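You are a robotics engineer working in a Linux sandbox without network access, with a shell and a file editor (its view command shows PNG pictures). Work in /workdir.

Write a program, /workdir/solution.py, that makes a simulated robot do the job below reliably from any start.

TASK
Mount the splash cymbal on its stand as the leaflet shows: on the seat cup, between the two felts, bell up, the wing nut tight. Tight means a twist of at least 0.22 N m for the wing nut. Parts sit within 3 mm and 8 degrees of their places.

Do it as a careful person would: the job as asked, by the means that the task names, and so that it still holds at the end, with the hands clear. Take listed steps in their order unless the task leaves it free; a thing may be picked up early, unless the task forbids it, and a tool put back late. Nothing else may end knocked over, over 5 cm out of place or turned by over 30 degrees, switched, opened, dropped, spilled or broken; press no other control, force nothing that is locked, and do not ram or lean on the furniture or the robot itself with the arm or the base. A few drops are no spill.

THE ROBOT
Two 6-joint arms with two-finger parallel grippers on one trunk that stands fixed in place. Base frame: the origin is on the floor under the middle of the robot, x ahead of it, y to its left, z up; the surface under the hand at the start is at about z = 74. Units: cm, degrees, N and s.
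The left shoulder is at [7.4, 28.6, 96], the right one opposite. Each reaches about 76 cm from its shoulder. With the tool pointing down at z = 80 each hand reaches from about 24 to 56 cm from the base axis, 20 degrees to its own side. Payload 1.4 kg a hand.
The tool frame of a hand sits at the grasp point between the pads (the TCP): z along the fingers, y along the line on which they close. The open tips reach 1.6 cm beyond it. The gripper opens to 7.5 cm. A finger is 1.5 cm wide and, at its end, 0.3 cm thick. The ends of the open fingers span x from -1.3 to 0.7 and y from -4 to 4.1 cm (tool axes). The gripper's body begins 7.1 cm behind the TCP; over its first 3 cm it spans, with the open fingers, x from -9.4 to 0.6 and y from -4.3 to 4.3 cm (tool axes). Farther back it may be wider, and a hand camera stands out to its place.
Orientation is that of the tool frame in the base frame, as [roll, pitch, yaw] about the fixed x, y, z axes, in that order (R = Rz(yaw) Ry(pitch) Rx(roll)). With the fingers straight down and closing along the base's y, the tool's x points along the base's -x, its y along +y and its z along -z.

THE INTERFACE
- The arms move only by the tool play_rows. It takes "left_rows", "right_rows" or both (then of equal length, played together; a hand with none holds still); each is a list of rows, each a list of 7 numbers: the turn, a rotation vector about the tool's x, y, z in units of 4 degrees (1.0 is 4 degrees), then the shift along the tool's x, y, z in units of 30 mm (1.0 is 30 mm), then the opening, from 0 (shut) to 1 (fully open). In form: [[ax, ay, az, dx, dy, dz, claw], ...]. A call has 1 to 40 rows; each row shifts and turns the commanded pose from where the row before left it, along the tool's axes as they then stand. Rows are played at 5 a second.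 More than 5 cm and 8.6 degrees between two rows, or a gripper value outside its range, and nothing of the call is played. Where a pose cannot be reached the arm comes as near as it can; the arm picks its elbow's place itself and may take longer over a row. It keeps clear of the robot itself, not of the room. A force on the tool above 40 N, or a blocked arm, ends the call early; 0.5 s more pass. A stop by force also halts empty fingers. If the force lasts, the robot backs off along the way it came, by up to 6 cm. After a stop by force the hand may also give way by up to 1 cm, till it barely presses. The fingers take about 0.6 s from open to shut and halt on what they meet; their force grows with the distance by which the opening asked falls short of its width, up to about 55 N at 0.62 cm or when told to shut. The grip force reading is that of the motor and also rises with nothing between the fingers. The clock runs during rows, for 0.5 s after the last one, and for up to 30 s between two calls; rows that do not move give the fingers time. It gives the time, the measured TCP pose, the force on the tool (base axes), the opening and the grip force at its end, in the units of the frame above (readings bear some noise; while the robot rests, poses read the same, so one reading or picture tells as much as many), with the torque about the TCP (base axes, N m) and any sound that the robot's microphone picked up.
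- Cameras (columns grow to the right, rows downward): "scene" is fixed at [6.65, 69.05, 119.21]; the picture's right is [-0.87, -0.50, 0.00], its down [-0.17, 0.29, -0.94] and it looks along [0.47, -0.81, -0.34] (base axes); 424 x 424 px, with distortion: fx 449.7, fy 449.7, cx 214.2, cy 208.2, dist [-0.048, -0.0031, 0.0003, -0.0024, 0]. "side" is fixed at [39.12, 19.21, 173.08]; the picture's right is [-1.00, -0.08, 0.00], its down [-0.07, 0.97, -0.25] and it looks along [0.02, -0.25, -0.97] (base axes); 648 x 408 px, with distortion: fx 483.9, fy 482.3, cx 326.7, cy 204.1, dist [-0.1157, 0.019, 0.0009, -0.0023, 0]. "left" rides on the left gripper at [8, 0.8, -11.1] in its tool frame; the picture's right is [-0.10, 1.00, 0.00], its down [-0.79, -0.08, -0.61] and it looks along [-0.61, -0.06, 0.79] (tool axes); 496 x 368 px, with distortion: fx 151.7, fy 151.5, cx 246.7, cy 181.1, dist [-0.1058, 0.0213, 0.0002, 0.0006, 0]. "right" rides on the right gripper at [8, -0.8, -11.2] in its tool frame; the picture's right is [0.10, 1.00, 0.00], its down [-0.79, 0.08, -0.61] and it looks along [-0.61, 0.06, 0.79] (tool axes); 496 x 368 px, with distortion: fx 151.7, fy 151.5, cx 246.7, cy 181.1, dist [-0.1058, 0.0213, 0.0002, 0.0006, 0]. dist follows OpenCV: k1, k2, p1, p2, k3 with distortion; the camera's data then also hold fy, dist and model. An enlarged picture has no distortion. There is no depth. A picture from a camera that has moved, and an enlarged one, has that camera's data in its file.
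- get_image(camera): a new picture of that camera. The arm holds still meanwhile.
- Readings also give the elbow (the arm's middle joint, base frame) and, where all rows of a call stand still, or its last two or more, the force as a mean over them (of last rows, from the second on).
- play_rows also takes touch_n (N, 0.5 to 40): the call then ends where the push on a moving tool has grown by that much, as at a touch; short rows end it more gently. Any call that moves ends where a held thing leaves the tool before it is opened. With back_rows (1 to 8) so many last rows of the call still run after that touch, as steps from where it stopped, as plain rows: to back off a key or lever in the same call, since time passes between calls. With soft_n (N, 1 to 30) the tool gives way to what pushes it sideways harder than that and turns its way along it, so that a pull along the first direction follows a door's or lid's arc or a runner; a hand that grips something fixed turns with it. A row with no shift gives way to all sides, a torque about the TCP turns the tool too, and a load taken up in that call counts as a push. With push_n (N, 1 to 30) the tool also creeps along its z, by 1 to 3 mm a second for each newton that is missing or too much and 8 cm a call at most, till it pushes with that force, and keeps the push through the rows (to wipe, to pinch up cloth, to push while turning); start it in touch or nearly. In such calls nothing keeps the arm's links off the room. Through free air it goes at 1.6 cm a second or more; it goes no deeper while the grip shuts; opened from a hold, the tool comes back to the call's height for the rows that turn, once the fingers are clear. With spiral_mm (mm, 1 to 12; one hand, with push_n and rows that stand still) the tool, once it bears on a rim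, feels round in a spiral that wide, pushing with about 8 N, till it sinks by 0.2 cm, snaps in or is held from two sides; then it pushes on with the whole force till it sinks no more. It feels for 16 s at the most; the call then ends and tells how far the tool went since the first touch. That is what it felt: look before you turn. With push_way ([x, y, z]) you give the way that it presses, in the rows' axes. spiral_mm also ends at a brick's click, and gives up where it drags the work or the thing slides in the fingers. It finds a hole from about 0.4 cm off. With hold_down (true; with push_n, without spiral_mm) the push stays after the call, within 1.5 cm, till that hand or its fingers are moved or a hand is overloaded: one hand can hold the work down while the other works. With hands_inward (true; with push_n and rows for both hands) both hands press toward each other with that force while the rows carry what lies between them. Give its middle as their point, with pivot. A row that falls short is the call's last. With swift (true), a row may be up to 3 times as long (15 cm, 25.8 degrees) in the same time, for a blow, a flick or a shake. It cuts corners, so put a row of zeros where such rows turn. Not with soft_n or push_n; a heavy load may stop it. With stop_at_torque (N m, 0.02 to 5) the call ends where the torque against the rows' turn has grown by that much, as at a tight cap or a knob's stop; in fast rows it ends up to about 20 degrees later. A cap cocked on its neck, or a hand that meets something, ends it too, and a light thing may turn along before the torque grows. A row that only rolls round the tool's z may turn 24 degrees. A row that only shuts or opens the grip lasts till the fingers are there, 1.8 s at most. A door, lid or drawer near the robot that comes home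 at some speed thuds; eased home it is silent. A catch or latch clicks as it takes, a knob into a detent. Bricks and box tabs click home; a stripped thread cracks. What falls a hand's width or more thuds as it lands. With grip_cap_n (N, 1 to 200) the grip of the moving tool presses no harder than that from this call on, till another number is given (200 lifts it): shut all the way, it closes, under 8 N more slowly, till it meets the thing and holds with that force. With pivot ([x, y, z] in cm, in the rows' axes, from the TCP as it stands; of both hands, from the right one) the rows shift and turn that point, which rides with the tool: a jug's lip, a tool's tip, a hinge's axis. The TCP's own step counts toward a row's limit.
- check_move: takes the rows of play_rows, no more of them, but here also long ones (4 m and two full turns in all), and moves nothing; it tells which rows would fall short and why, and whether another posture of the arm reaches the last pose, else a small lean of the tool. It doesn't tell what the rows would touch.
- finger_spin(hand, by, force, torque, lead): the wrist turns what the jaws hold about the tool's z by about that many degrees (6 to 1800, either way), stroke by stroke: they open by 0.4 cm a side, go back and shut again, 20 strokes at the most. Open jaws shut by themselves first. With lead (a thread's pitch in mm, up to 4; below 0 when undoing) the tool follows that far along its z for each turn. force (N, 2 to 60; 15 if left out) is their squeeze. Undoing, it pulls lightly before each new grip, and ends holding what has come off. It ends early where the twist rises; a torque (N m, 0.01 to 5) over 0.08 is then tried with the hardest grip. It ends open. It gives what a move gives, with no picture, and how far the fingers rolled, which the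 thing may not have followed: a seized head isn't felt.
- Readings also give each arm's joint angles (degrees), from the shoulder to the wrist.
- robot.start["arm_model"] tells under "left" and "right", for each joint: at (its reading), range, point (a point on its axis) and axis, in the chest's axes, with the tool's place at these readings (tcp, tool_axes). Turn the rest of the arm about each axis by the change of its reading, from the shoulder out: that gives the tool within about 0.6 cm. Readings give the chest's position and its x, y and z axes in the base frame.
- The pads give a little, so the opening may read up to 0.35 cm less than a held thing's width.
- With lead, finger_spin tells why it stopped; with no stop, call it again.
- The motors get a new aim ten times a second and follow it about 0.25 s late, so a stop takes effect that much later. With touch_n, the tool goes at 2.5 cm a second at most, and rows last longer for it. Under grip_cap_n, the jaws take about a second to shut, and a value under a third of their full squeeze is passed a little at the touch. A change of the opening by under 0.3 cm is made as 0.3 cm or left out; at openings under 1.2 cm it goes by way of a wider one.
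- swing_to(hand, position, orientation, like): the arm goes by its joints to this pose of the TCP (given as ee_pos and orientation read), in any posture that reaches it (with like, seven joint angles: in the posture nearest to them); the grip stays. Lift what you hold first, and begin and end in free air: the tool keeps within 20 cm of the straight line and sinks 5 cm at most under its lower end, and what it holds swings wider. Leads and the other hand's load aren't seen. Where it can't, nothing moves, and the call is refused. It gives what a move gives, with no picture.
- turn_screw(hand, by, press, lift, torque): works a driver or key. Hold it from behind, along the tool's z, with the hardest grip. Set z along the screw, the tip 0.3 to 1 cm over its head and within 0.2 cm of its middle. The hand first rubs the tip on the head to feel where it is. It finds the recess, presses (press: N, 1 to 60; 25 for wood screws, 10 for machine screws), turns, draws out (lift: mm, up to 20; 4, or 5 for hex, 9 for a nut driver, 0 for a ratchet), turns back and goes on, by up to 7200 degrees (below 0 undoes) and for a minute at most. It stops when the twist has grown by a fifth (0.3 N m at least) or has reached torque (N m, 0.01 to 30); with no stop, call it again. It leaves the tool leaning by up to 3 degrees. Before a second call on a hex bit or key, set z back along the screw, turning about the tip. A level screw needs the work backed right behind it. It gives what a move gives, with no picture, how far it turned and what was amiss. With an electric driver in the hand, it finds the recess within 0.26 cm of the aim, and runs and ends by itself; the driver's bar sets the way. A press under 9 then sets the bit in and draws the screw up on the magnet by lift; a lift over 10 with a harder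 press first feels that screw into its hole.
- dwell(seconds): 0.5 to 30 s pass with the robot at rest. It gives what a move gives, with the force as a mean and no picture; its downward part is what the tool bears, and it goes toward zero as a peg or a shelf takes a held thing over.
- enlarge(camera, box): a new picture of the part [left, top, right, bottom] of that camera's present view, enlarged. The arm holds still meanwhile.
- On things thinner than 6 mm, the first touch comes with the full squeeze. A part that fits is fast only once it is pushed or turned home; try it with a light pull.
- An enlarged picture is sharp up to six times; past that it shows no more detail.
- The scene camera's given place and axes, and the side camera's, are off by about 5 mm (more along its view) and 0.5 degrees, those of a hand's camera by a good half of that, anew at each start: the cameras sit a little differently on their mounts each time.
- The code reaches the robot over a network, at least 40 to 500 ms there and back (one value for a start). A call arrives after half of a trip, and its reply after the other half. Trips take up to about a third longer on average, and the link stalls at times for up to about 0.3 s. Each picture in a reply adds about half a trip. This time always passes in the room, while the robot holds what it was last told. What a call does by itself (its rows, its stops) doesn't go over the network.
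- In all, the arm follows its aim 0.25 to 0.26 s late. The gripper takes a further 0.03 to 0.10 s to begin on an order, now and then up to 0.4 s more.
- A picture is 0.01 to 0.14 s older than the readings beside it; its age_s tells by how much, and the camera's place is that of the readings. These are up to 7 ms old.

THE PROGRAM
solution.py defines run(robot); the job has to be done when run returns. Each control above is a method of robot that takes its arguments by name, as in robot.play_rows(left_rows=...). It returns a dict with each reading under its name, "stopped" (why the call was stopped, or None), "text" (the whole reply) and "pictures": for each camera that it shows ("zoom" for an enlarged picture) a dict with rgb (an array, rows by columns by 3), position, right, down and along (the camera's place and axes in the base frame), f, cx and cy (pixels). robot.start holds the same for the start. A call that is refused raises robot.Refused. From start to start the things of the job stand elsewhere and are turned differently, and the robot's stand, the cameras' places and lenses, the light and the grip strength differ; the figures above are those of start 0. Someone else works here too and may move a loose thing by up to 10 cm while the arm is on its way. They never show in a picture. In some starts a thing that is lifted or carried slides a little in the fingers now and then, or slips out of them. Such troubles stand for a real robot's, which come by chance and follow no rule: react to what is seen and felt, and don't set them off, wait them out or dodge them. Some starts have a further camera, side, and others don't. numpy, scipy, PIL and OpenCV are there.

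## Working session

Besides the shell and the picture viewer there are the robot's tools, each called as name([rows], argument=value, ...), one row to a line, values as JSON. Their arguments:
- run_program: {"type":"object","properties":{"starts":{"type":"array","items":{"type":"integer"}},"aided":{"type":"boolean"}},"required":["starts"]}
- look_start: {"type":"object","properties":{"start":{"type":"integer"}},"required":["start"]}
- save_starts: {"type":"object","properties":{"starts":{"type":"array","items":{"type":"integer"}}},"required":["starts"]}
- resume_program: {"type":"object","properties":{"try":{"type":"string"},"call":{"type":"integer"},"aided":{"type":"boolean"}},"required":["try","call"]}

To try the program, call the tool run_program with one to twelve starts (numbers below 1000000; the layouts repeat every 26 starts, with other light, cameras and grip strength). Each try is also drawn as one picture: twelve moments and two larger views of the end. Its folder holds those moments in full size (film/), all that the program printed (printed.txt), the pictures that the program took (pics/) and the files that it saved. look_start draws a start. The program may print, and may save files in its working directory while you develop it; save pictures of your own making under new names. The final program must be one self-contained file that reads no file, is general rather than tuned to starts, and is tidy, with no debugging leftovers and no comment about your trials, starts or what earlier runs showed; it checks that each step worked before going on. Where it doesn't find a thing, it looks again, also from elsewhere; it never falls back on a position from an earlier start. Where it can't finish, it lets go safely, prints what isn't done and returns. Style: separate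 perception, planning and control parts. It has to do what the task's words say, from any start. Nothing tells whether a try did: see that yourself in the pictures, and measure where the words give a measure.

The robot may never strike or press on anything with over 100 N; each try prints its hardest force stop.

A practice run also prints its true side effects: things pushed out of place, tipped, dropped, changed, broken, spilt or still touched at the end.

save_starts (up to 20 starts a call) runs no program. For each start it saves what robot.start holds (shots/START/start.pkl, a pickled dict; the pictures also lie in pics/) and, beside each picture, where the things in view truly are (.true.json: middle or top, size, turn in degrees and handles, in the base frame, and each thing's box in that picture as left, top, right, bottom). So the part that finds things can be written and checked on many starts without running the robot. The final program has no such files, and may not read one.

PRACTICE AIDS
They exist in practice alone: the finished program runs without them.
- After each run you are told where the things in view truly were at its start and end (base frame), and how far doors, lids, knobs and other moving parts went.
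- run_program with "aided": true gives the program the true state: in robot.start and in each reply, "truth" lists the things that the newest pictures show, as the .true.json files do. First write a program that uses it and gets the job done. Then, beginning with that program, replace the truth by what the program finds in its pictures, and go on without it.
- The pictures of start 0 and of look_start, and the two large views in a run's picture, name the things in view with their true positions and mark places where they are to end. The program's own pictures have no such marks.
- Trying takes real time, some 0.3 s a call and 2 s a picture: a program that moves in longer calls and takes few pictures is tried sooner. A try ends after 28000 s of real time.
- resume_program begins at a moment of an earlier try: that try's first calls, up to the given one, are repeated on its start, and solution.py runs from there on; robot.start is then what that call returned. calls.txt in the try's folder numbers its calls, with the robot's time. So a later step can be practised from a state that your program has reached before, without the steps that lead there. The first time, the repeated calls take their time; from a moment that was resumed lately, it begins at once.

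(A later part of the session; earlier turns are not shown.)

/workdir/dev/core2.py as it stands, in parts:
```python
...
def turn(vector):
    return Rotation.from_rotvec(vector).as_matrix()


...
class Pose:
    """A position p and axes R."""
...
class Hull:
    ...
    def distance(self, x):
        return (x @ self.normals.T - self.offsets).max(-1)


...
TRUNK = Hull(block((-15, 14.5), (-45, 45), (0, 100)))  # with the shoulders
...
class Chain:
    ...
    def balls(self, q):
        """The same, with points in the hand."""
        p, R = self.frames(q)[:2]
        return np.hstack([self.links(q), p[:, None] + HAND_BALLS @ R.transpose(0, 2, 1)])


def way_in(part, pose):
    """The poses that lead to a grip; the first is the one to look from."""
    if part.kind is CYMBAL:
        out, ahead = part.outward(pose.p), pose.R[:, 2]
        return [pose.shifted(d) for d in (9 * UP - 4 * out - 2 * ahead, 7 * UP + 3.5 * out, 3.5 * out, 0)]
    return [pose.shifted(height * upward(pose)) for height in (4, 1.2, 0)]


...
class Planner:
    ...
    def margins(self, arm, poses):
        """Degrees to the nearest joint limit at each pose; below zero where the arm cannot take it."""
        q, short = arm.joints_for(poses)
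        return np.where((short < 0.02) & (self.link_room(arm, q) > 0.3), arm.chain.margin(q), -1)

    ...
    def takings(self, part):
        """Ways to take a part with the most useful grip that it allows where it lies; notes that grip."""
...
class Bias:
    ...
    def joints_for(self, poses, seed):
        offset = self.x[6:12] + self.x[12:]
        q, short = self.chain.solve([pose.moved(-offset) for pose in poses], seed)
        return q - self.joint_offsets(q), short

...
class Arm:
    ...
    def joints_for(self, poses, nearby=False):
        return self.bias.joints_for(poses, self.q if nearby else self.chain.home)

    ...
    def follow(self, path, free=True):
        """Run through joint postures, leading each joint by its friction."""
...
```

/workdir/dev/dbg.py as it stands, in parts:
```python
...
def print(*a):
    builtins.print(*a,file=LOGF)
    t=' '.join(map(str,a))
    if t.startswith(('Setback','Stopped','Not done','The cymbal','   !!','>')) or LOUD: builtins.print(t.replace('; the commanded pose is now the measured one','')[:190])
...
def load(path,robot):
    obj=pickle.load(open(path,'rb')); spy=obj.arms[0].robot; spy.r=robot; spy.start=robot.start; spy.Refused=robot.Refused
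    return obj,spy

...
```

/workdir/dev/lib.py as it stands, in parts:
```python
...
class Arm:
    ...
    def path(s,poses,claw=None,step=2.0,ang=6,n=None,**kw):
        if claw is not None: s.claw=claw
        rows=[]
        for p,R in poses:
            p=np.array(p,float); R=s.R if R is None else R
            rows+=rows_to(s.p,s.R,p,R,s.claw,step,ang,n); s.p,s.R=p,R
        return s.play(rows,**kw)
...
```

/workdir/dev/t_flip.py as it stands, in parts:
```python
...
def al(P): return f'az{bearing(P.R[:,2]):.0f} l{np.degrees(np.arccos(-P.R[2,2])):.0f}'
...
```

```bash
cd /workdir && for d in runs/06[1-5]_*; do echo $d; grep -v "^saved" $d/log.txt | cut -c1-150 | head -34; done
```

```text
runs/061_start3
#37 look r board 0.84 stand 0.91 d [0.25 0.43 0.14] [0.29 0.22 0.66]
#42 gauge cymbal False 0.07 rod 0.84 hole [ 0.07  0.14 -4.7 ] t0.0 y-12 d [0. 0. 0.] | truth [33.7, 11.5, 75.5] y150.0 t165 tint [0.23 0.38] [0.25 0.4
orient False [0.07 0.01] t28 t28 [46.4  26.37 77.72] | truth [33.7, 11.5, 75.5] y150.0 t165
#45 find cymbal r False 0.75 [0.26 0.43] [45.64  2.62 86.57] t0 y-12 | truth [33.7, 11.5, 75.5] y150.0 t165
orient True [0.46 0.14] t164 t164 [33.94 11.69 75.74] | truth [33.7, 11.5, 75.5] y150.0 t165
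#48 find cymbal l True 1.00 [0.28 0.77] [33.94 11.69 75.74] t164 y82 | truth [33.7, 11.5, 75.5] y150.0 t165
#53 confirm cymbal l az-98 l70 True 0.96 [-0.03 -0.11 -0.11] t164 [array([0.3, 0.8], dtype=float32)]
#62 take True w 0.17 F [0.9, 0.8, -0.5] off [-0.4   0.91  0.05]
#65 lifted 0.17 | truth [33.2, 10.8, 79.3] y152.0 t166
> fetched left az-98 l69 scoop w 0.17 [34.08 11.12 79.96] t167 | truth [33.2, 10.8, 79.3] y152.0 t166
#71 look l board 1.00 stand 0.86 d [0.15 0.34 0.44] [ 0.06 -0.44 -0.12]
#75 gauge cymbal True 0.95 rod 0.83 hole [ 0.48 -0.54  2.28] t14.5 y111 d [ 0.85 -0.34  0.52] | truth [45.5, 1.6, 93.5] y33.0 t14 tint [0.39 0.73] [0.
#87 gauge cymbal True 0.98 rod 0.83 hole [-0.02  0.04  0.35] t15.1 y110 d [0.07 0.14 0.13] | truth [45.0, 2.2, 91.5] y33.0 t15 tint [0.4  0.74] [0.4  
#97 gauge cymbal True 0.95 rod 0.82 hole [-0.05 -0.04 -2.2 ] t15.2 y110 d [-0.04 -0.06  0.02] | truth [44.9, 2.1, 89.0] y32.0 t15 tint [0.39 0.77] [0.
#97 lower True az-74 l82 F [-1.7, 0.1, -0.4] w 0.17
#106 gauge cymbal True 0.94 rod 0.84 hole [ 0.03 -0.2  -4.66] t0.1 y111 d [ 0.03 -0.2   0.04] | truth [45.0, 1.8, 86.6] y33.0 t0 tint [0.4  0.74] [0.4
> ['the seat cup is not mounted', 'the felt is not mounted', 'the felt is not mounted', 'the wing nut is not mounted', 'the wing nut is not tight']
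#109 end
runs/062_start4
#38 look r board 0.89 stand 0.86 d [-0.23  0.2   0.4 ] [-0.45  0.08 -0.34]
#43 gauge cymbal False 0.07 rod 0.75 hole [ 0.13  0.12 -4.7 ] t0.0 y-19 d [0. 0. 0.] | truth [38.9, 14.5, 75.8] y39.0 t176 tint [0.2  0.31] [0.15 0.34
orient True [0.54 0.23] t175 t175 [39.31 13.62 75.99] | truth [38.9, 14.5, 75.8] y39.0 t176
#46 find cymbal r True 0.95 [0.32 0.72] [39.31 13.62 75.99] t175 y-1 | truth [38.9, 14.5, 75.8] y39.0 t176
#52 confirm cymbal l az45 l60 True 0.99 [ 0.04  0.01 -0.05] t175 [array([0.37, 0.73], dtype=float32)]
   !! 55 ["left hand out of reach, approached as far as the arm can: row 6 (row 6: the arm would meet the robot's body; short by 1.1 cm and 0.0 degree
Setback: a pose was out of reach.
#60 confirm cymbal l az45 l60 True 0.92 [ 0.01  0.02 -0.03] t175 [array([0.37, 0.72], dtype=float32)]
   !! 64 ["left hand out of reach, approached as far as the arm can: row 6 (row 6: the arm would meet the robot's body; short by 1.1 cm and 0.0 degree
Setback: a pose was out of reach.
#69 confirm cymbal l az43 l60 True 0.96 [-0.   -0.01  0.01] t175 [array([0.37, 0.73], dtype=float32)]
   !! 74 ["left hand out of reach, approached as far as the arm can: row 5 (row 5: the arm would meet the robot's body; short by 0.8 cm and 0.0 degree
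Setback: a pose was out of reach.
#81 confirm cymbal r az43 l70 True 0.98 [ 0.05  0.06 -0.01] t175 [array([0.32, 0.78], dtype=float32)]
   !! 83 ['the right forearm leant on something, up to 24 N']
   !! 84 ["right hand out of reach, approached as far as the arm can: row 2 (row 2: the arm would meet the robot's body; short by 0.4 cm and 1.0 degre
Setback: a pose was out of reach.
   !! 85 ["right hand out of reach, approached as far as the arm can: row 1 (row 1: the arm would meet the robot's body; short by 0.6 cm and 2.0 degre
Setback: a pose was out of reach.
   !! 86 ['the right forearm leant on something, up to 18 N']
   !! 87 ['the right forearm leant on something, up to 18 N']
   !! 88 ['the right forearm leant on something, up to 19 N']
#90 confirm cymbal r az45 l64 True 0.98 [ 0.07  0.02 -0.04] t175 [array([0.33, 0.74], dtype=float32)]
   !! 94 ['the right forearm leant on something, up to 30 N']
   !! 95 ["right hand out of reach, approached as far as the arm can: row 2 (row 2: the arm would meet the robot's body; short by 0.7 cm and 1.0 degre
Setback: a pose was out of reach.
   !! 96 ['the right forearm leant on something, up to 17 N']
   !! 97 ['the right forearm leant on something, up to 17 N']
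   !! 98 ['the right forearm leant on something, up to 17 N']
#100 confirm cymbal r az45 l66 True 0.99 [-0.07 -0.06  0.07] t175 [array([0.33, 0.79], dtype=float32)]
   !! 105 ['the right forearm leant on something, up to 32 N']
   !! 106 ["right hand out of reach, approached as far as the arm can: row 2 (row 2: the arm would meet the robot's body; short by 0.9 cm and 1.0 degr
Setback: a pose was out of reach.
   !! 107 ['the right forearm leant on something, up to 18 N']
runs/063_start5
#38 look r board 0.89 stand 0.88 d [ 0.41 -0.34  0.07] [-0.33 -0.02 -0.18]
#43 gauge cymbal False 0.09 rod 0.84 hole [ 0.    0.16 -4.7 ] t0.0 y-27 d [0. 0. 0.] | truth [33.9, 18.2, 75.6] y-175.0 t179 tint [0.28 0.21] [0.2  0.
orient True [0.53 0.24] t1 t179 [34.57 18.27 75.71] | truth [33.9, 18.2, 75.6] y-175.0 t179
#46 find cymbal r True 0.98 [0.4  0.77] [34.57 18.27 75.71] t179 y3 | truth [33.9, 18.2, 75.6] y-175.0 t179
#51 confirm cymbal l az-73 l69 True 0.97 [ 0.07 -0.08 -0.12] t179 [array([0.37, 0.74], dtype=float32)]
#57 take True w 0.16 F [-0.1, 0.5, 0.8] off [0.05 0.67 0.  ]
#60 lifted 0.16 | truth [34.3, 17.6, 79.7] y-177.0 t166
> fetched left az-72 l70 scoop w 0.16 [34.62 17.66 80.1 ] t168 | truth [34.3, 17.6, 79.7] y-177.0 t166
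#65 look l board 1.00 stand 0.88 d [0.19 0.33 0.44] [-0.16 -0.37  0.03]
#69 gauge cymbal True 0.95 rod 0.85 hole [-0.17 -0.34  2.21] t14.3 y-151 d [ 0.56 -0.3   0.55] | truth [39.8, 6.9, 93.4] y34.0 t14 tint [0.38 0.64] [0
#81 gauge cymbal True 0.91 rod 0.84 hole [-0.02 -0.08  0.39] t15.0 y-149 d [-0.03  0.01  0.18] | truth [40.0, 7.1, 91.6] y35.0 t15 tint [0.37 0.68] [0
#91 gauge cymbal True 0.92 rod 0.79 hole [ 0.08  0.09 -2.19] t15.1 y-149 d [0.05 0.07 0.12] | truth [40.1, 7.3, 89.0] y35.0 t15 tint [0.39 0.69] [0.37
#91 lower True az-75 l82 F [-0.8, -0.7, 0.8] w 0.16
Setback: the left arm does not reach a pose.
> ['the seat cup is not mounted', 'the felt is not mounted', 'the felt is not mounted', 'the wing nut is not mounted', 'the wing nut is not tight']
#96 end
runs/064_start7
#40 gauge cymbal False 0.12 rod 0.87 hole [ 0.05  0.11 -4.7 ] t0.0 y-9 d [0. 0. 0.] | truth [44.9, 32.4, 78.2] y-66.0 t29 tint [0.03 0.12] [0.19 0.42]
orient True [0.36 0.06] t29 t29 [44.98 28.47 80.45] | truth [44.9, 32.4, 78.2] y-66.0 t29
#43 find cymbal r True 0.66 [0.3  0.56] [44.98 28.47 80.45] t29 y-161 | truth [44.9, 32.4, 78.2] y-66.0 t29
#48 look r board 0.98 stand 0.84 d [ 0.49 -0.05 -0.19] [-0.48 -0.61 -0.02]
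#49 confirm cymbal r az34 l71 False 0.33 [0.07 0.99 0.12] t22 [array([0.27, 0.51], dtype=float32)]
orient True [0.32 0.23] t29 t29 [45.8  32.55 78.16] | truth [44.9, 32.4, 78.2] y-66.0 t29
#51 find cymbal r True 0.96 [0.19 0.43] [45.8  32.55 78.16] t29 y-133 | truth [44.9, 32.4, 78.2] y-66.0 t29
Setback: the cymbal is not where it was.
#57 look l board 0.95 stand 0.15 d [ 0.09 -0.04 -0.08] [ 0.08 -0.04 -0.23]
#58 confirm cymbal l az33 l70 True 0.98 [-0.16 -0.17  0.03] t30 [array([0.36, 0.83], dtype=float32)]
#67 take True w 0.14 F [0.9, -0.1, 2.1] off [ 0.6  -0.22 -0.18]
#70 lifted 0.14 | truth [46.1, 32.5, 82.2] y-72.0 t28
> fetched left az32 l70 scoop w 0.14 [46.18 31.9  82.41] t28 | truth [46.1, 32.5, 82.2] y-72.0 t28
#75 look l board 1.00 stand 0.87 d [-0.02  0.11  0.54] [-0.04 -0.53 -0.07]
#79 gauge cymbal True 0.59 rod 0.82 hole [ 0.86 -0.15  2.43] t14.3 y128 d [ 0.46 -0.44  0.5 ] | truth [45.9, 6.6, 93.6] y-172.0 t15 tint [0.32 0.61] [
   !! 81 ['left hand out of reach, approached as far as the arm can: row 22 (row 22: the arm would meet the other arm; short by 0.7 cm and 2.0 degrees
Setback: a pose was out of reach.
orient True [0.35 0.07] t29 t29 [48.21 25.91 79.66] | truth [45.2, 25.1, 81.0] y-70.0 t29
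#95 find cymbal l True 1.00 [0.31 0.55] [48.21 25.91 79.66] t29 y113 | truth [45.2, 25.1, 81.0] y-70.0 t29
#100 look l board 0.94 stand 0.25 d [-0.02 -0.12  0.07] [-0.11  0.04  0.12]
#101 confirm cymbal l az-6 l62 True 0.60 [-1.2  -0.51  0.29] t32 [array([0.35, 0.76], dtype=float32)]
#114 take True w 0.16 F [0.5, -0.5, 1.2] off [-0.04 -0.52 -0.05]
> fetched left az-8 l57 grip w 0.16 [46.48 25.16 83.07] t35 | truth [44.7, 25.0, 84.2] y-75.0 t33
#124 gauge cymbal True 0.96 rod 0.80 hole [-0.6   1.46  2.08] t3.8 y49 d [-0.76  1.29  0.45] | truth [44.4, 8.5, 93.3] y-135.0 t4 tint [0.34 0.71] [0.
#134 gauge cymbal True 0.93 rod 0.76 hole [-0.07 -0.16  0.5 ] t5.1 y48 d [-0.05 -0.14 -0.02] | truth [45.0, 7.0, 91.7] y-136.0 t5 tint [0.32 0.73] [0.
#142 gauge cymbal True 0.94 rod 0.78 hole [ 0.06 -0.07  0.56] t4.7 y47 d [-0.09 -0.06  0.02] | truth [45.1, 7.0, 91.8] y-136.0 t5 tint [0.32 0.74] [0.
#153 gauge cymbal True 0.94 rod 0.76 hole [ 0.11  0.13 -2.65] t5.2 y47 d [ 0.05  0.09 -0.01] | truth [45.1, 7.2, 88.6] y-136.0 t5 tint [0.34 0.8 ] [0.
#153 lower True az-65 l83 F [-2.6, 0.6, -0.9] w 0.16
#162 gauge cymbal True 0.87 rod 0.87 hole [-0.19 -0.13 -4.65] t0.2 y47 d [-0.19 -0.13  0.05] | truth [44.8, 6.9, 86.6] y-140.0 t0 tint [0.33 0.75] [0.
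> ['the seat cup is not mounted', 'the felt is not mounted', 'the felt is not mounted', 'the wing nut is not mounted', 'the wing nut is not tight']
#164 end
runs/065_start11
#36 look r board 0.95 stand 0.91 d [0.3  0.27 0.56] [ 0.13 -0.33  0.06]
#41 gauge cymbal False 0.07 rod 0.86 hole [ 0.12  0.13 -4.7 ] t0.0 y6 d [0. 0. 0.] | truth [60.0, 26.6, 75.2] y-46.0 t4 tint [0.09 0.06] [0.37 0.2 ] [
orient True [0.32 0.08] t4 t4 [60.06 26.16 75.53] | truth [60.0, 26.6, 75.2] y-46.0 t4
#44 find cymbal r True 0.82 [0.38 0.62] [60.06 26.16 75.53] t4 y3 | truth [60.0, 26.6, 75.2] y-46.0 t4
#48 look l board 0.60 stand 0.00 d [ 0.22 -0.1   0.07] [-0.12 -0.13 -0.12]
#49 confirm cymbal l az19 l69 False 0.50 [-0.28  0.55 -0.05] t5 [array([0.4 , 0.72], dtype=float32)]
orient True [0.39 0.18] t5 t5 [59.89 26.71 75.52] | truth [60.0, 26.6, 75.2] y-46.0 t4
orient True [0.41 0.29] t176 t4 [60.58 27.03 74.82] | truth [60.0, 26.6, 75.2] y-46.0 t4
#51 find cymbal l True 0.89 [0.37 0.36] [60.58 27.03 74.82] t4 y67 | truth [60.0, 26.6, 75.2] y-46.0 t4
Setback: the cymbal is not where it was.
#56 look l board 0.86 stand 0.00 d [-0.06 -0.21  0.08] [ 0.01  0.05 -0.07]
#68 gauge cymbal False 0.16 rod 0.85 hole [-0.01  0.02 -4.7 ] t0.0 y67 d [0. 0. 0.] | truth [60.7, 19.1, 75.2] y-44.0 t4 tint [0.16 0.08] [0.3 0.4] [0
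orient True [0.35 0.08] t2 t2 [60.36 18.36 75.55] | truth [60.7, 19.1, 75.2] y-44.0 t4
#71 find cymbal r True 0.34 [0.23 0.37] [60.36 18.36 75.55] t2 y2 | truth [60.7, 19.1, 75.2] y-44.0 t4
> dragged [60.36 18.36 75.55] | truth [60.7, 19.1, 75.2] y-44.0 t4
#75 look l board 0.72 stand 0.00 d [-0.05 -0.13 -0.03] [-0.03  0.05  0.02]
#76 confirm cymbal l az-43 l70 True 0.57 [ 0.22  0.75 -0.06] t5 [array([0.35, 0.68], dtype=float32)]
#81 take False w 0.0 F [-1.5, -0.6, 1.0] off [-0.01 -1.33 -0.74]
Setback: the grip missed the cymbal.
#88 look l board 0.68 stand 0.00 d [-0.01  0.11 -0.05] [0.02 0.   0.03]
#89 confirm cymbal l az-44 l70 True 0.98 [ 1.22 -0.64 -0.39] t5 [array([0.38, 0.76], dtype=float32)]
#93 take True w 0.3 F [0.0, 0.5, 3.8] off [-0.05 -1.3  -0.67]
#96 lifted 0.16 | truth [62.1, 17.9, 81.3] y-45.0 t26
> fetched left az-42 l71 scoop w 0.16 [62.1  18.27 81.09] t27 | truth [62.1, 17.9, 81.3] y-45.0 t26
#106 gauge cymbal True 0.95 rod 0.85 hole [ 0.28 -0.16  2.26] t14.7 y-1 d [ 0.46 -0.09  0.27] | truth [50.2, -8.0, 93.5] y-48.0 t14 tint [0.38 0.58] [
#116 gauge cymbal True 0.97 rod 0.83 hole [-0.16 -0.17  0.9 ] t14.8 y-2 d [-0.15 -0.08 -0.  ] | truth [49.7, -8.1, 92.1] y-51.0 t15 tint [0.39 0.59] [
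#127 gauge cymbal True 0.97 rod 0.85 hole [-0.11 -0.    0.07] t15.7 y-2 d [0.02 0.   0.01] | truth [49.8, -7.9, 91.3] y-51.0 t15 tint [0.39 0.61] [0.3
#137 gauge cymbal True 0.90 rod 0.80 hole [ 0.02  0.09 -1.95] t15.3 y-2 d [0.05 0.09 0.03] | truth [49.9, -7.8, 89.3] y-51.0 t15 tint [0.4  0.64] [0.4
#137 lower True az-47 l81 F [-1.2, -0.1, -1.7] w 0.16
#146 gauge cymbal True 0.89 rod 0.86 hole [ 0.04  0.05 -4.7 ] t0.1 y-1 d [-0.04  0.08  0.  ] | truth [50.0, -7.9, 86.6] y-48.0 t0 tint [0.4  0.72] [0.
> ['the seat cup is not mounted', 'the felt is not mounted', 'the felt is not mounted', 'the wing nut is not mounted', 'the wing nut is not tight']
#149 end
```

```bash
cd /workdir && grep '!!' runs/062_start4/log.txt | cut -c1-330 | head -8; ls runs/062_start4 runs/062_start4/film; grep -c . runs/062_start4/calls.txt; grep -l "robot's body\|leant" runs/*/log.txt
```

```text
   !! 55 ["left hand out of reach, approached as far as the arm can: row 6 (row 6: the arm would meet the robot's body; short by 1.1 cm and 0.0 degrees)"]
   !! 64 ["left hand out of reach, approached as far as the arm can: row 6 (row 6: the arm would meet the robot's body; short by 1.1 cm and 0.0 degrees)"]
   !! 74 ["left hand out of reach, approached as far as the arm can: row 5 (row 5: the arm would meet the robot's body; short by 0.8 cm and 0.0 degrees)"]
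   !! 83 ['the right forearm leant on something, up to 24 N']
   !! 84 ["right hand out of reach, approached as far as the arm can: row 2 (row 2: the arm would meet the robot's body; short by 0.4 cm and 1.0 degrees)", 'the right forearm leant on something, up to 17 N']
   !! 85 ["right hand out of reach, approached as far as the arm can: row 1 (row 1: the arm would meet the robot's body; short by 0.6 cm and 2.0 degrees)", 'the right forearm leant on something, up to 18 N']
   !! 86 ['the right forearm leant on something, up to 18 N']
   !! 87 ['the right forearm leant on something, up to 18 N']
runs/062_start4:
calls.txt
film
film.png
log.txt
ov
pics
printed.txt
solution.py
state_175_withdraw.pkl
state_35_mount2.pkl

runs/062_start4/film:
00_0s.png
01_24s.png
02_42s.png
03_61s.png
04_79s.png
05_96s.png
06_119s.png
07_143s.png
08_168s.png
09_200s.png
10_238s.png
11_270s.png
178
runs/032_start6/log.txt
runs/040_start29/log.txt
runs/062_start4/log.txt
```

View /workdir/runs/062_start4/film.png

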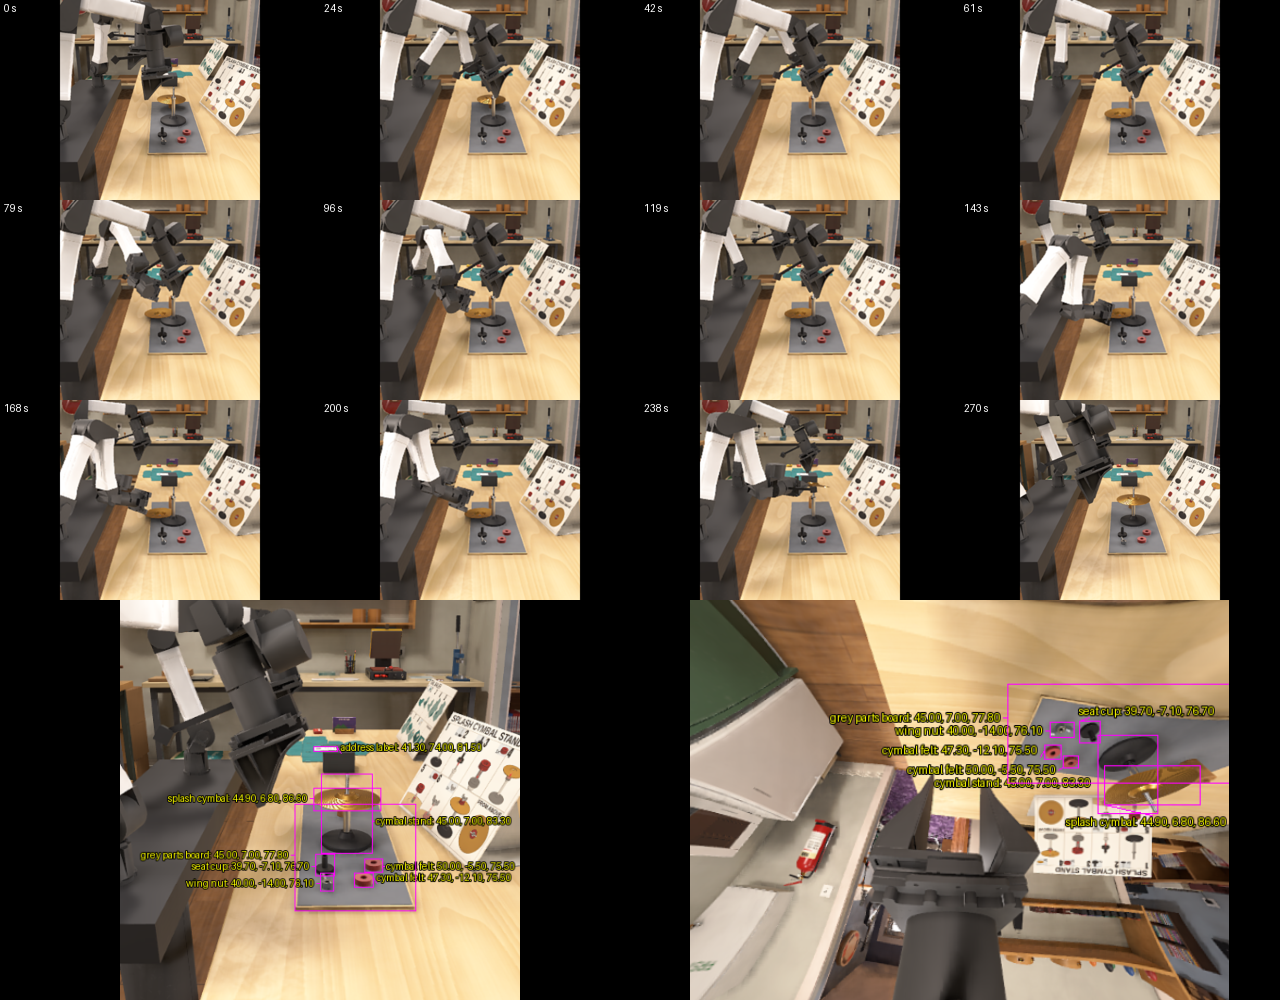

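```bash
cd /workdir && cat > /tmp/t.py <<'E'
import sys; sys.path.insert(0,'/workdir/dev')
from t_flip import *
job=pickle.load(open('/workdir/runs/062_start4/state_35_mount2.pkl','rb')); pl=job.planner; sc=job.scene; c=sc.cymbal
for a in job.arms: a.load=None
c.pose=Pose([39.31,13.62,76.65],turn(np.array([np.radians(175),0,0]))); c.origin=c.middle; c.known=True
for cost,a,P in sorted(pl.takings(c),key=lambda o:o[0]):
    q,sh=a.joints_for(way_in(c,P)); B=a.chain.balls(q); d=TRUNK.distance(B)
    print(f'{cost:.1f}',a.side,al(P),d.min(1)-4.5,B[2,d[2].argmin()],d[2].argmin(),pl.margins(a,way_in(c,P)))
E
python3 /tmp/t.py; grep -h "robot's body\|leant" runs/032_start6/log.txt runs/040_start29/log.txt | cut -c1-250 | head
```

```text
3.9 left az45 l60 [ 2.73 -1.26 -1.3   1.12] [17.7   3.99 84.92] 17 [22.99 -1.   -1.   22.68]
4.1 right az60 l70 [ 1.34 -0.46  0.82  1.53] [ 19.82 -12.01 103.71] 3 [26.98 -1.   13.33 20.  ]
4.1 right az45 l70 [3.15 0.61 1.03 2.77] [20.03  3.71 83.22] 17 [25.72 25.57 13.05 19.92]
4.4 right az75 l70 [3.43 2.61 4.29 4.32] [ 23.29 -15.39 107.26] 2 [18.05 15.75 15.75 17.28]
4.6 right az60 l60 [3.   0.64 0.63 1.6 ] [ 19.63 -12.03 103.78] 4 [26.16 25.56 25.56 25.93]
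4.7 right az45 l60 [3.75 1.9  1.89 2.83] [20.89  4.54 85.17] 17 [25.23 25.03 25.03 25.17]
5.0 right az30 l60 [ 2.52 -0.54 -0.9   0.66] [ 18.1   -9.16 100.72] 5 [13.26 -1.   -1.   12.4 ]
5.3 left az-60 l70 [3.1  1.07 0.97 2.8 ] [19.97 29.76 82.19] 17 [22.83 20.81 20.81 23.97]
5.3 left az45 l45 [4.77 0.53 0.49 2.92] [19.49  5.67 87.36] 17 [24.17 22.57 23.75 25.33]
5.4 left az30 l45 [ 4.22 -1.02 -1.06  1.94] [17.94 10.67 87.28] 17 [29.79 -1.   -1.   31.54]
6.0 left az-75 l70 [7.22 5.65 5.56 6.61] [24.56 33.97 81.84] 17 [19.84 19.24 19.24 19.02]
6.3 left az-60 l60 [4.55 1.82 1.72 3.57] [20.72 28.63 84.25] 17 [28.88 26.43 25.47 25.28]
   !! 538 ["right hand out of reach, approached as far as the arm can: row 2 (row 2: the arm would meet the robot's body; short by 0.5 cm and 0.0 degrees)"]
   !! 542 ["right hand out of reach, approached as far as the arm can: row 3 (row 3: the arm would meet the robot's body; short by 1.0 cm and 0.0 degrees)"]
   !! 546 ["right hand out of reach, approached as far as the arm can: row 3 (row 3: the arm would meet the robot's body; short by 0.9 cm and 0.0 degrees)"]
   !! 550 ["right hand out of reach, approached as far as the arm can: row 3 (row 3: the arm would meet the robot's body; short by 1.1 cm and 0.0 degrees)"]
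   !! 554 ["right hand out of reach, approached as far as the arm can: row 2 (row 2: the arm would meet the robot's body; short by 0.5 cm and 0.0 degrees)"]
   !! 558 ["right hand out of reach, approached as far as the arm can: row 3 (row 3: the arm would meet the robot's body; short by 0.8 cm and 0.0 degrees)"]
   !! 562 ["right hand out of reach, approached as far as the arm can: row 2 (row 2: the arm would meet the robot's body; short by 0.5 cm and 0.0 degrees)"]
   !! 566 ["right hand out of reach, approached as far as the arm can: row 2 (row 2: the arm would meet the robot's body; short by 0.4 cm and 0.0 degrees)"]
   !! 570 ["right hand out of reach, approached as far as the arm can: row 3 (row 3: the arm would meet the robot's body; short by 1.1 cm and 0.0 degrees)"]
   !! 574 ["right hand out of reach, approached as far as the arm can: row 3 (row 3: the arm would meet the robot's body; short by 0.5 cm and 0.0 degrees)"]
```

```bash
cd /workdir && cat > /tmp/t.py <<'E'
import sys,glob; sys.path.insert(0,'/workdir/dev')
from t_flip import *
for d in sorted(glob.glob('/workdir/runs/05[26]_*')):
    job=pickle.load(open(d+'/state_0_survey.pkl','rb')); F=pickle.load(open(d+'/follow.pkl','rb'))
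    out=[]
    for a in job.arms:
        Q=np.vstack([f['path'] for f in F if f['side']==a.side]); N=np.concatenate([[f['n']]*len(f['path']) for f in F if f['side']==a.side])
        B=a.chain.balls(Q); D=TRUNK.distance(B)-4.5
        for name,sl in (('fore',slice(0,9)),('hand',slice(9,None))):
            i,j=np.unravel_index(D[:,sl].argmin(),D[:,sl].shape); out.append(f'{a.side[0]} {name} {D[:,sl].min():.1f} #{N[i]} {B[:,sl][i,j].round()}')
    print(d[-8:],' | '.join(out))
E
python3 /tmp/t.py
```

```text
start104 r fore 6.1 #272 [ 25. -28. 111.] | r hand 2.6 #15 [ 22. -20. 107.] | l fore 7.7 #104 [ 27.  31. 112.] | l hand 3.9 #13 [ 21.  20. 108.]
start105 r fore 6.6 #254 [ 26. -29. 111.] | r hand 2.7 #15 [ 22. -20. 107.] | l fore 7.4 #127 [ 26.  22. 112.] | l hand 4.3 #13 [ 23.  19. 109.]
start106 r fore 5.8 #227 [ 25. -25. 110.] | r hand 3.8 #21 [ 23. -17. 108.] | l fore 8.2 #124 [ 27.  35. 113.] | l hand 4.0 #19 [ 22.  20. 108.]
start107 r fore 5.7 #279 [ 24. -24. 110.] | r hand 3.1 #15 [ 22. -19. 107.] | l fore 7.6 #114 [ 27.  35. 112.] | l hand 3.5 #13 [ 23.  21. 108.]
start108 r fore 4.7 #280 [ 24. -22. 109.] | r hand 2.5 #15 [ 22. -19. 107.] | l fore 6.4 #147 [ 25.  38. 109.] | l hand 3.5 #13 [ 23.  22. 108.]
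start109 r fore 3.6 #208 [ 22. -21. 108.] | r hand 2.4 #16 [ 21. -18. 107.] | l fore 4.6 #105 [ 23.  38. 109.] | l hand 3.3 #14 [ 22.  23. 107.]
start110 r fore 3.2 #244 [ 22. -20. 108.] | r hand 3.2 #244 [ 22. -19.  88.] | l fore 4.5 #146 [ 23.  39. 109.] | l hand 2.9 #293 [ 22.  33. 107.]
start111 r fore 3.4 #242 [ 22. -22. 107.] | r hand 2.4 #15 [ 21. -19. 107.] | l fore 6.4 #115 [ 25.  38. 111.] | l hand 3.8 #13 [ 23.  22. 108.]
start112 r fore 6.3 #25 [ 25. -19. 110.] | r hand 3.0 #18 [ 22. -19. 107.] | l fore 7.6 #124 [ 26.  34. 112.] | l hand 3.9 #16 [ 21.  20. 108.]
start113 r fore 5.2 #221 [ 24. -26. 110.] | r hand 2.7 #17 [ 22. -19. 106.] | l fore 7.2 #489 [ 25.  16. 112.] | l hand 4.3 #15 [ 23.  20. 109.]
start114 r fore 5.0 #232 [ 24. -37. 109.] | r hand 4.2 #18 [ 22. -20. 109.] | l fore 7.7 #109 [ 27.  31. 112.] | l hand 3.8 #16 [ 21.  20. 108.]
start116 r fore 1.4 #266 [ 20. -12. 105.] | r hand 2.8 #18 [ 22. -19. 107.] | l fore 6.4 #149 [ 25.  38. 111.] | l hand 3.7 #16 [ 23.  22. 108.]
start130 r fore 6.1 #21 [ 25. -22. 111.] | r hand 3.0 #15 [ 21. -20. 107.] | l fore 7.8 #112 [ 27.  31. 112.] | l hand 3.9 #13 [ 21.  20. 108.]
start131 r fore 6.5 #208 [ 25. -29. 111.] | r hand 2.5 #15 [ 22. -20. 107.] | l fore 7.5 #113 [ 26.  22. 112.] | l hand 4.4 #13 [ 23.  19. 109.]
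start132 r fore 4.9 #202 [ 24. -25. 109.] | r hand 2.8 #17 [ 22. -19. 106.] | l fore 7.9 #600 [ 26.  14. 112.] | l hand 3.9 #15 [ 22.  20. 108.]
start133 r fore 5.9 #233 [ 25. -24. 110.] | r hand 3.2 #15 [ 22. -19. 107.] | l fore 7.7 #124 [ 27.  35. 112.] | l hand 3.9 #13 [ 21.  20. 108.]
start134 r fore 4.6 #269 [ 24. -22. 109.] | r hand 2.5 #15 [ 22. -19. 107.] | l fore 6.5 #134 [ 25.  38. 111.] | l hand 3.5 #13 [ 22.  22. 108.]
start135 r fore 3.8 #240 [ 22. -20. 108.] | r hand 2.4 #280 [ 21.  13. 102.] | l fore 4.6 #125 [ 23.  38. 109.] | l hand 3.2 #13 [ 22.  23. 107.]
start136 r fore 3.1 #225 [ 22. -20. 108.] | r hand 2.6 #16 [ 21. -19. 107.] | l fore 4.7 #128 [ 24.  38. 109.] | l hand 3.0 #277 [ 21.  34. 107.]
start137 r fore 3.6 #243 [ 23. -22. 108.] | r hand 2.4 #15 [ 21. -19. 107.] | l fore 6.4 #128 [ 25.  38. 111.] | l hand 3.8 #13 [ 23.  22. 108.]
start138 r fore 6.2 #265 [ 25. -34. 111.] | r hand 3.0 #19 [ 22. -19. 107.] | l fore 7.6 #114 [ 26.  34. 112.] | l hand 3.8 #17 [ 21.  20. 108.]
start139 r fore 5.2 #239 [ 24. -26. 110.] | r hand 2.8 #15 [ 21. -19. 107.] | l fore 7.6 #570 [ 27.  20. 112.] | l hand 4.4 #13 [ 23.  20. 109.]
start140 r fore 4.3 #290 [ 23. -36. 109.] | r hand 4.1 #18 [ 23. -20. 108.] | l fore 7.6 #165 [ 27.  31. 112.] | l hand 4.0 #338 [ 23.  32. 108.]
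start141 r fore 7.4 #26 [ 26. -24. 112.] | r hand 2.6 #15 [ 21. -20. 107.] | l fore 7.3 #154 [ 26.  19. 111.] | l hand 4.5 #13 [ 22.  19. 109.]
```

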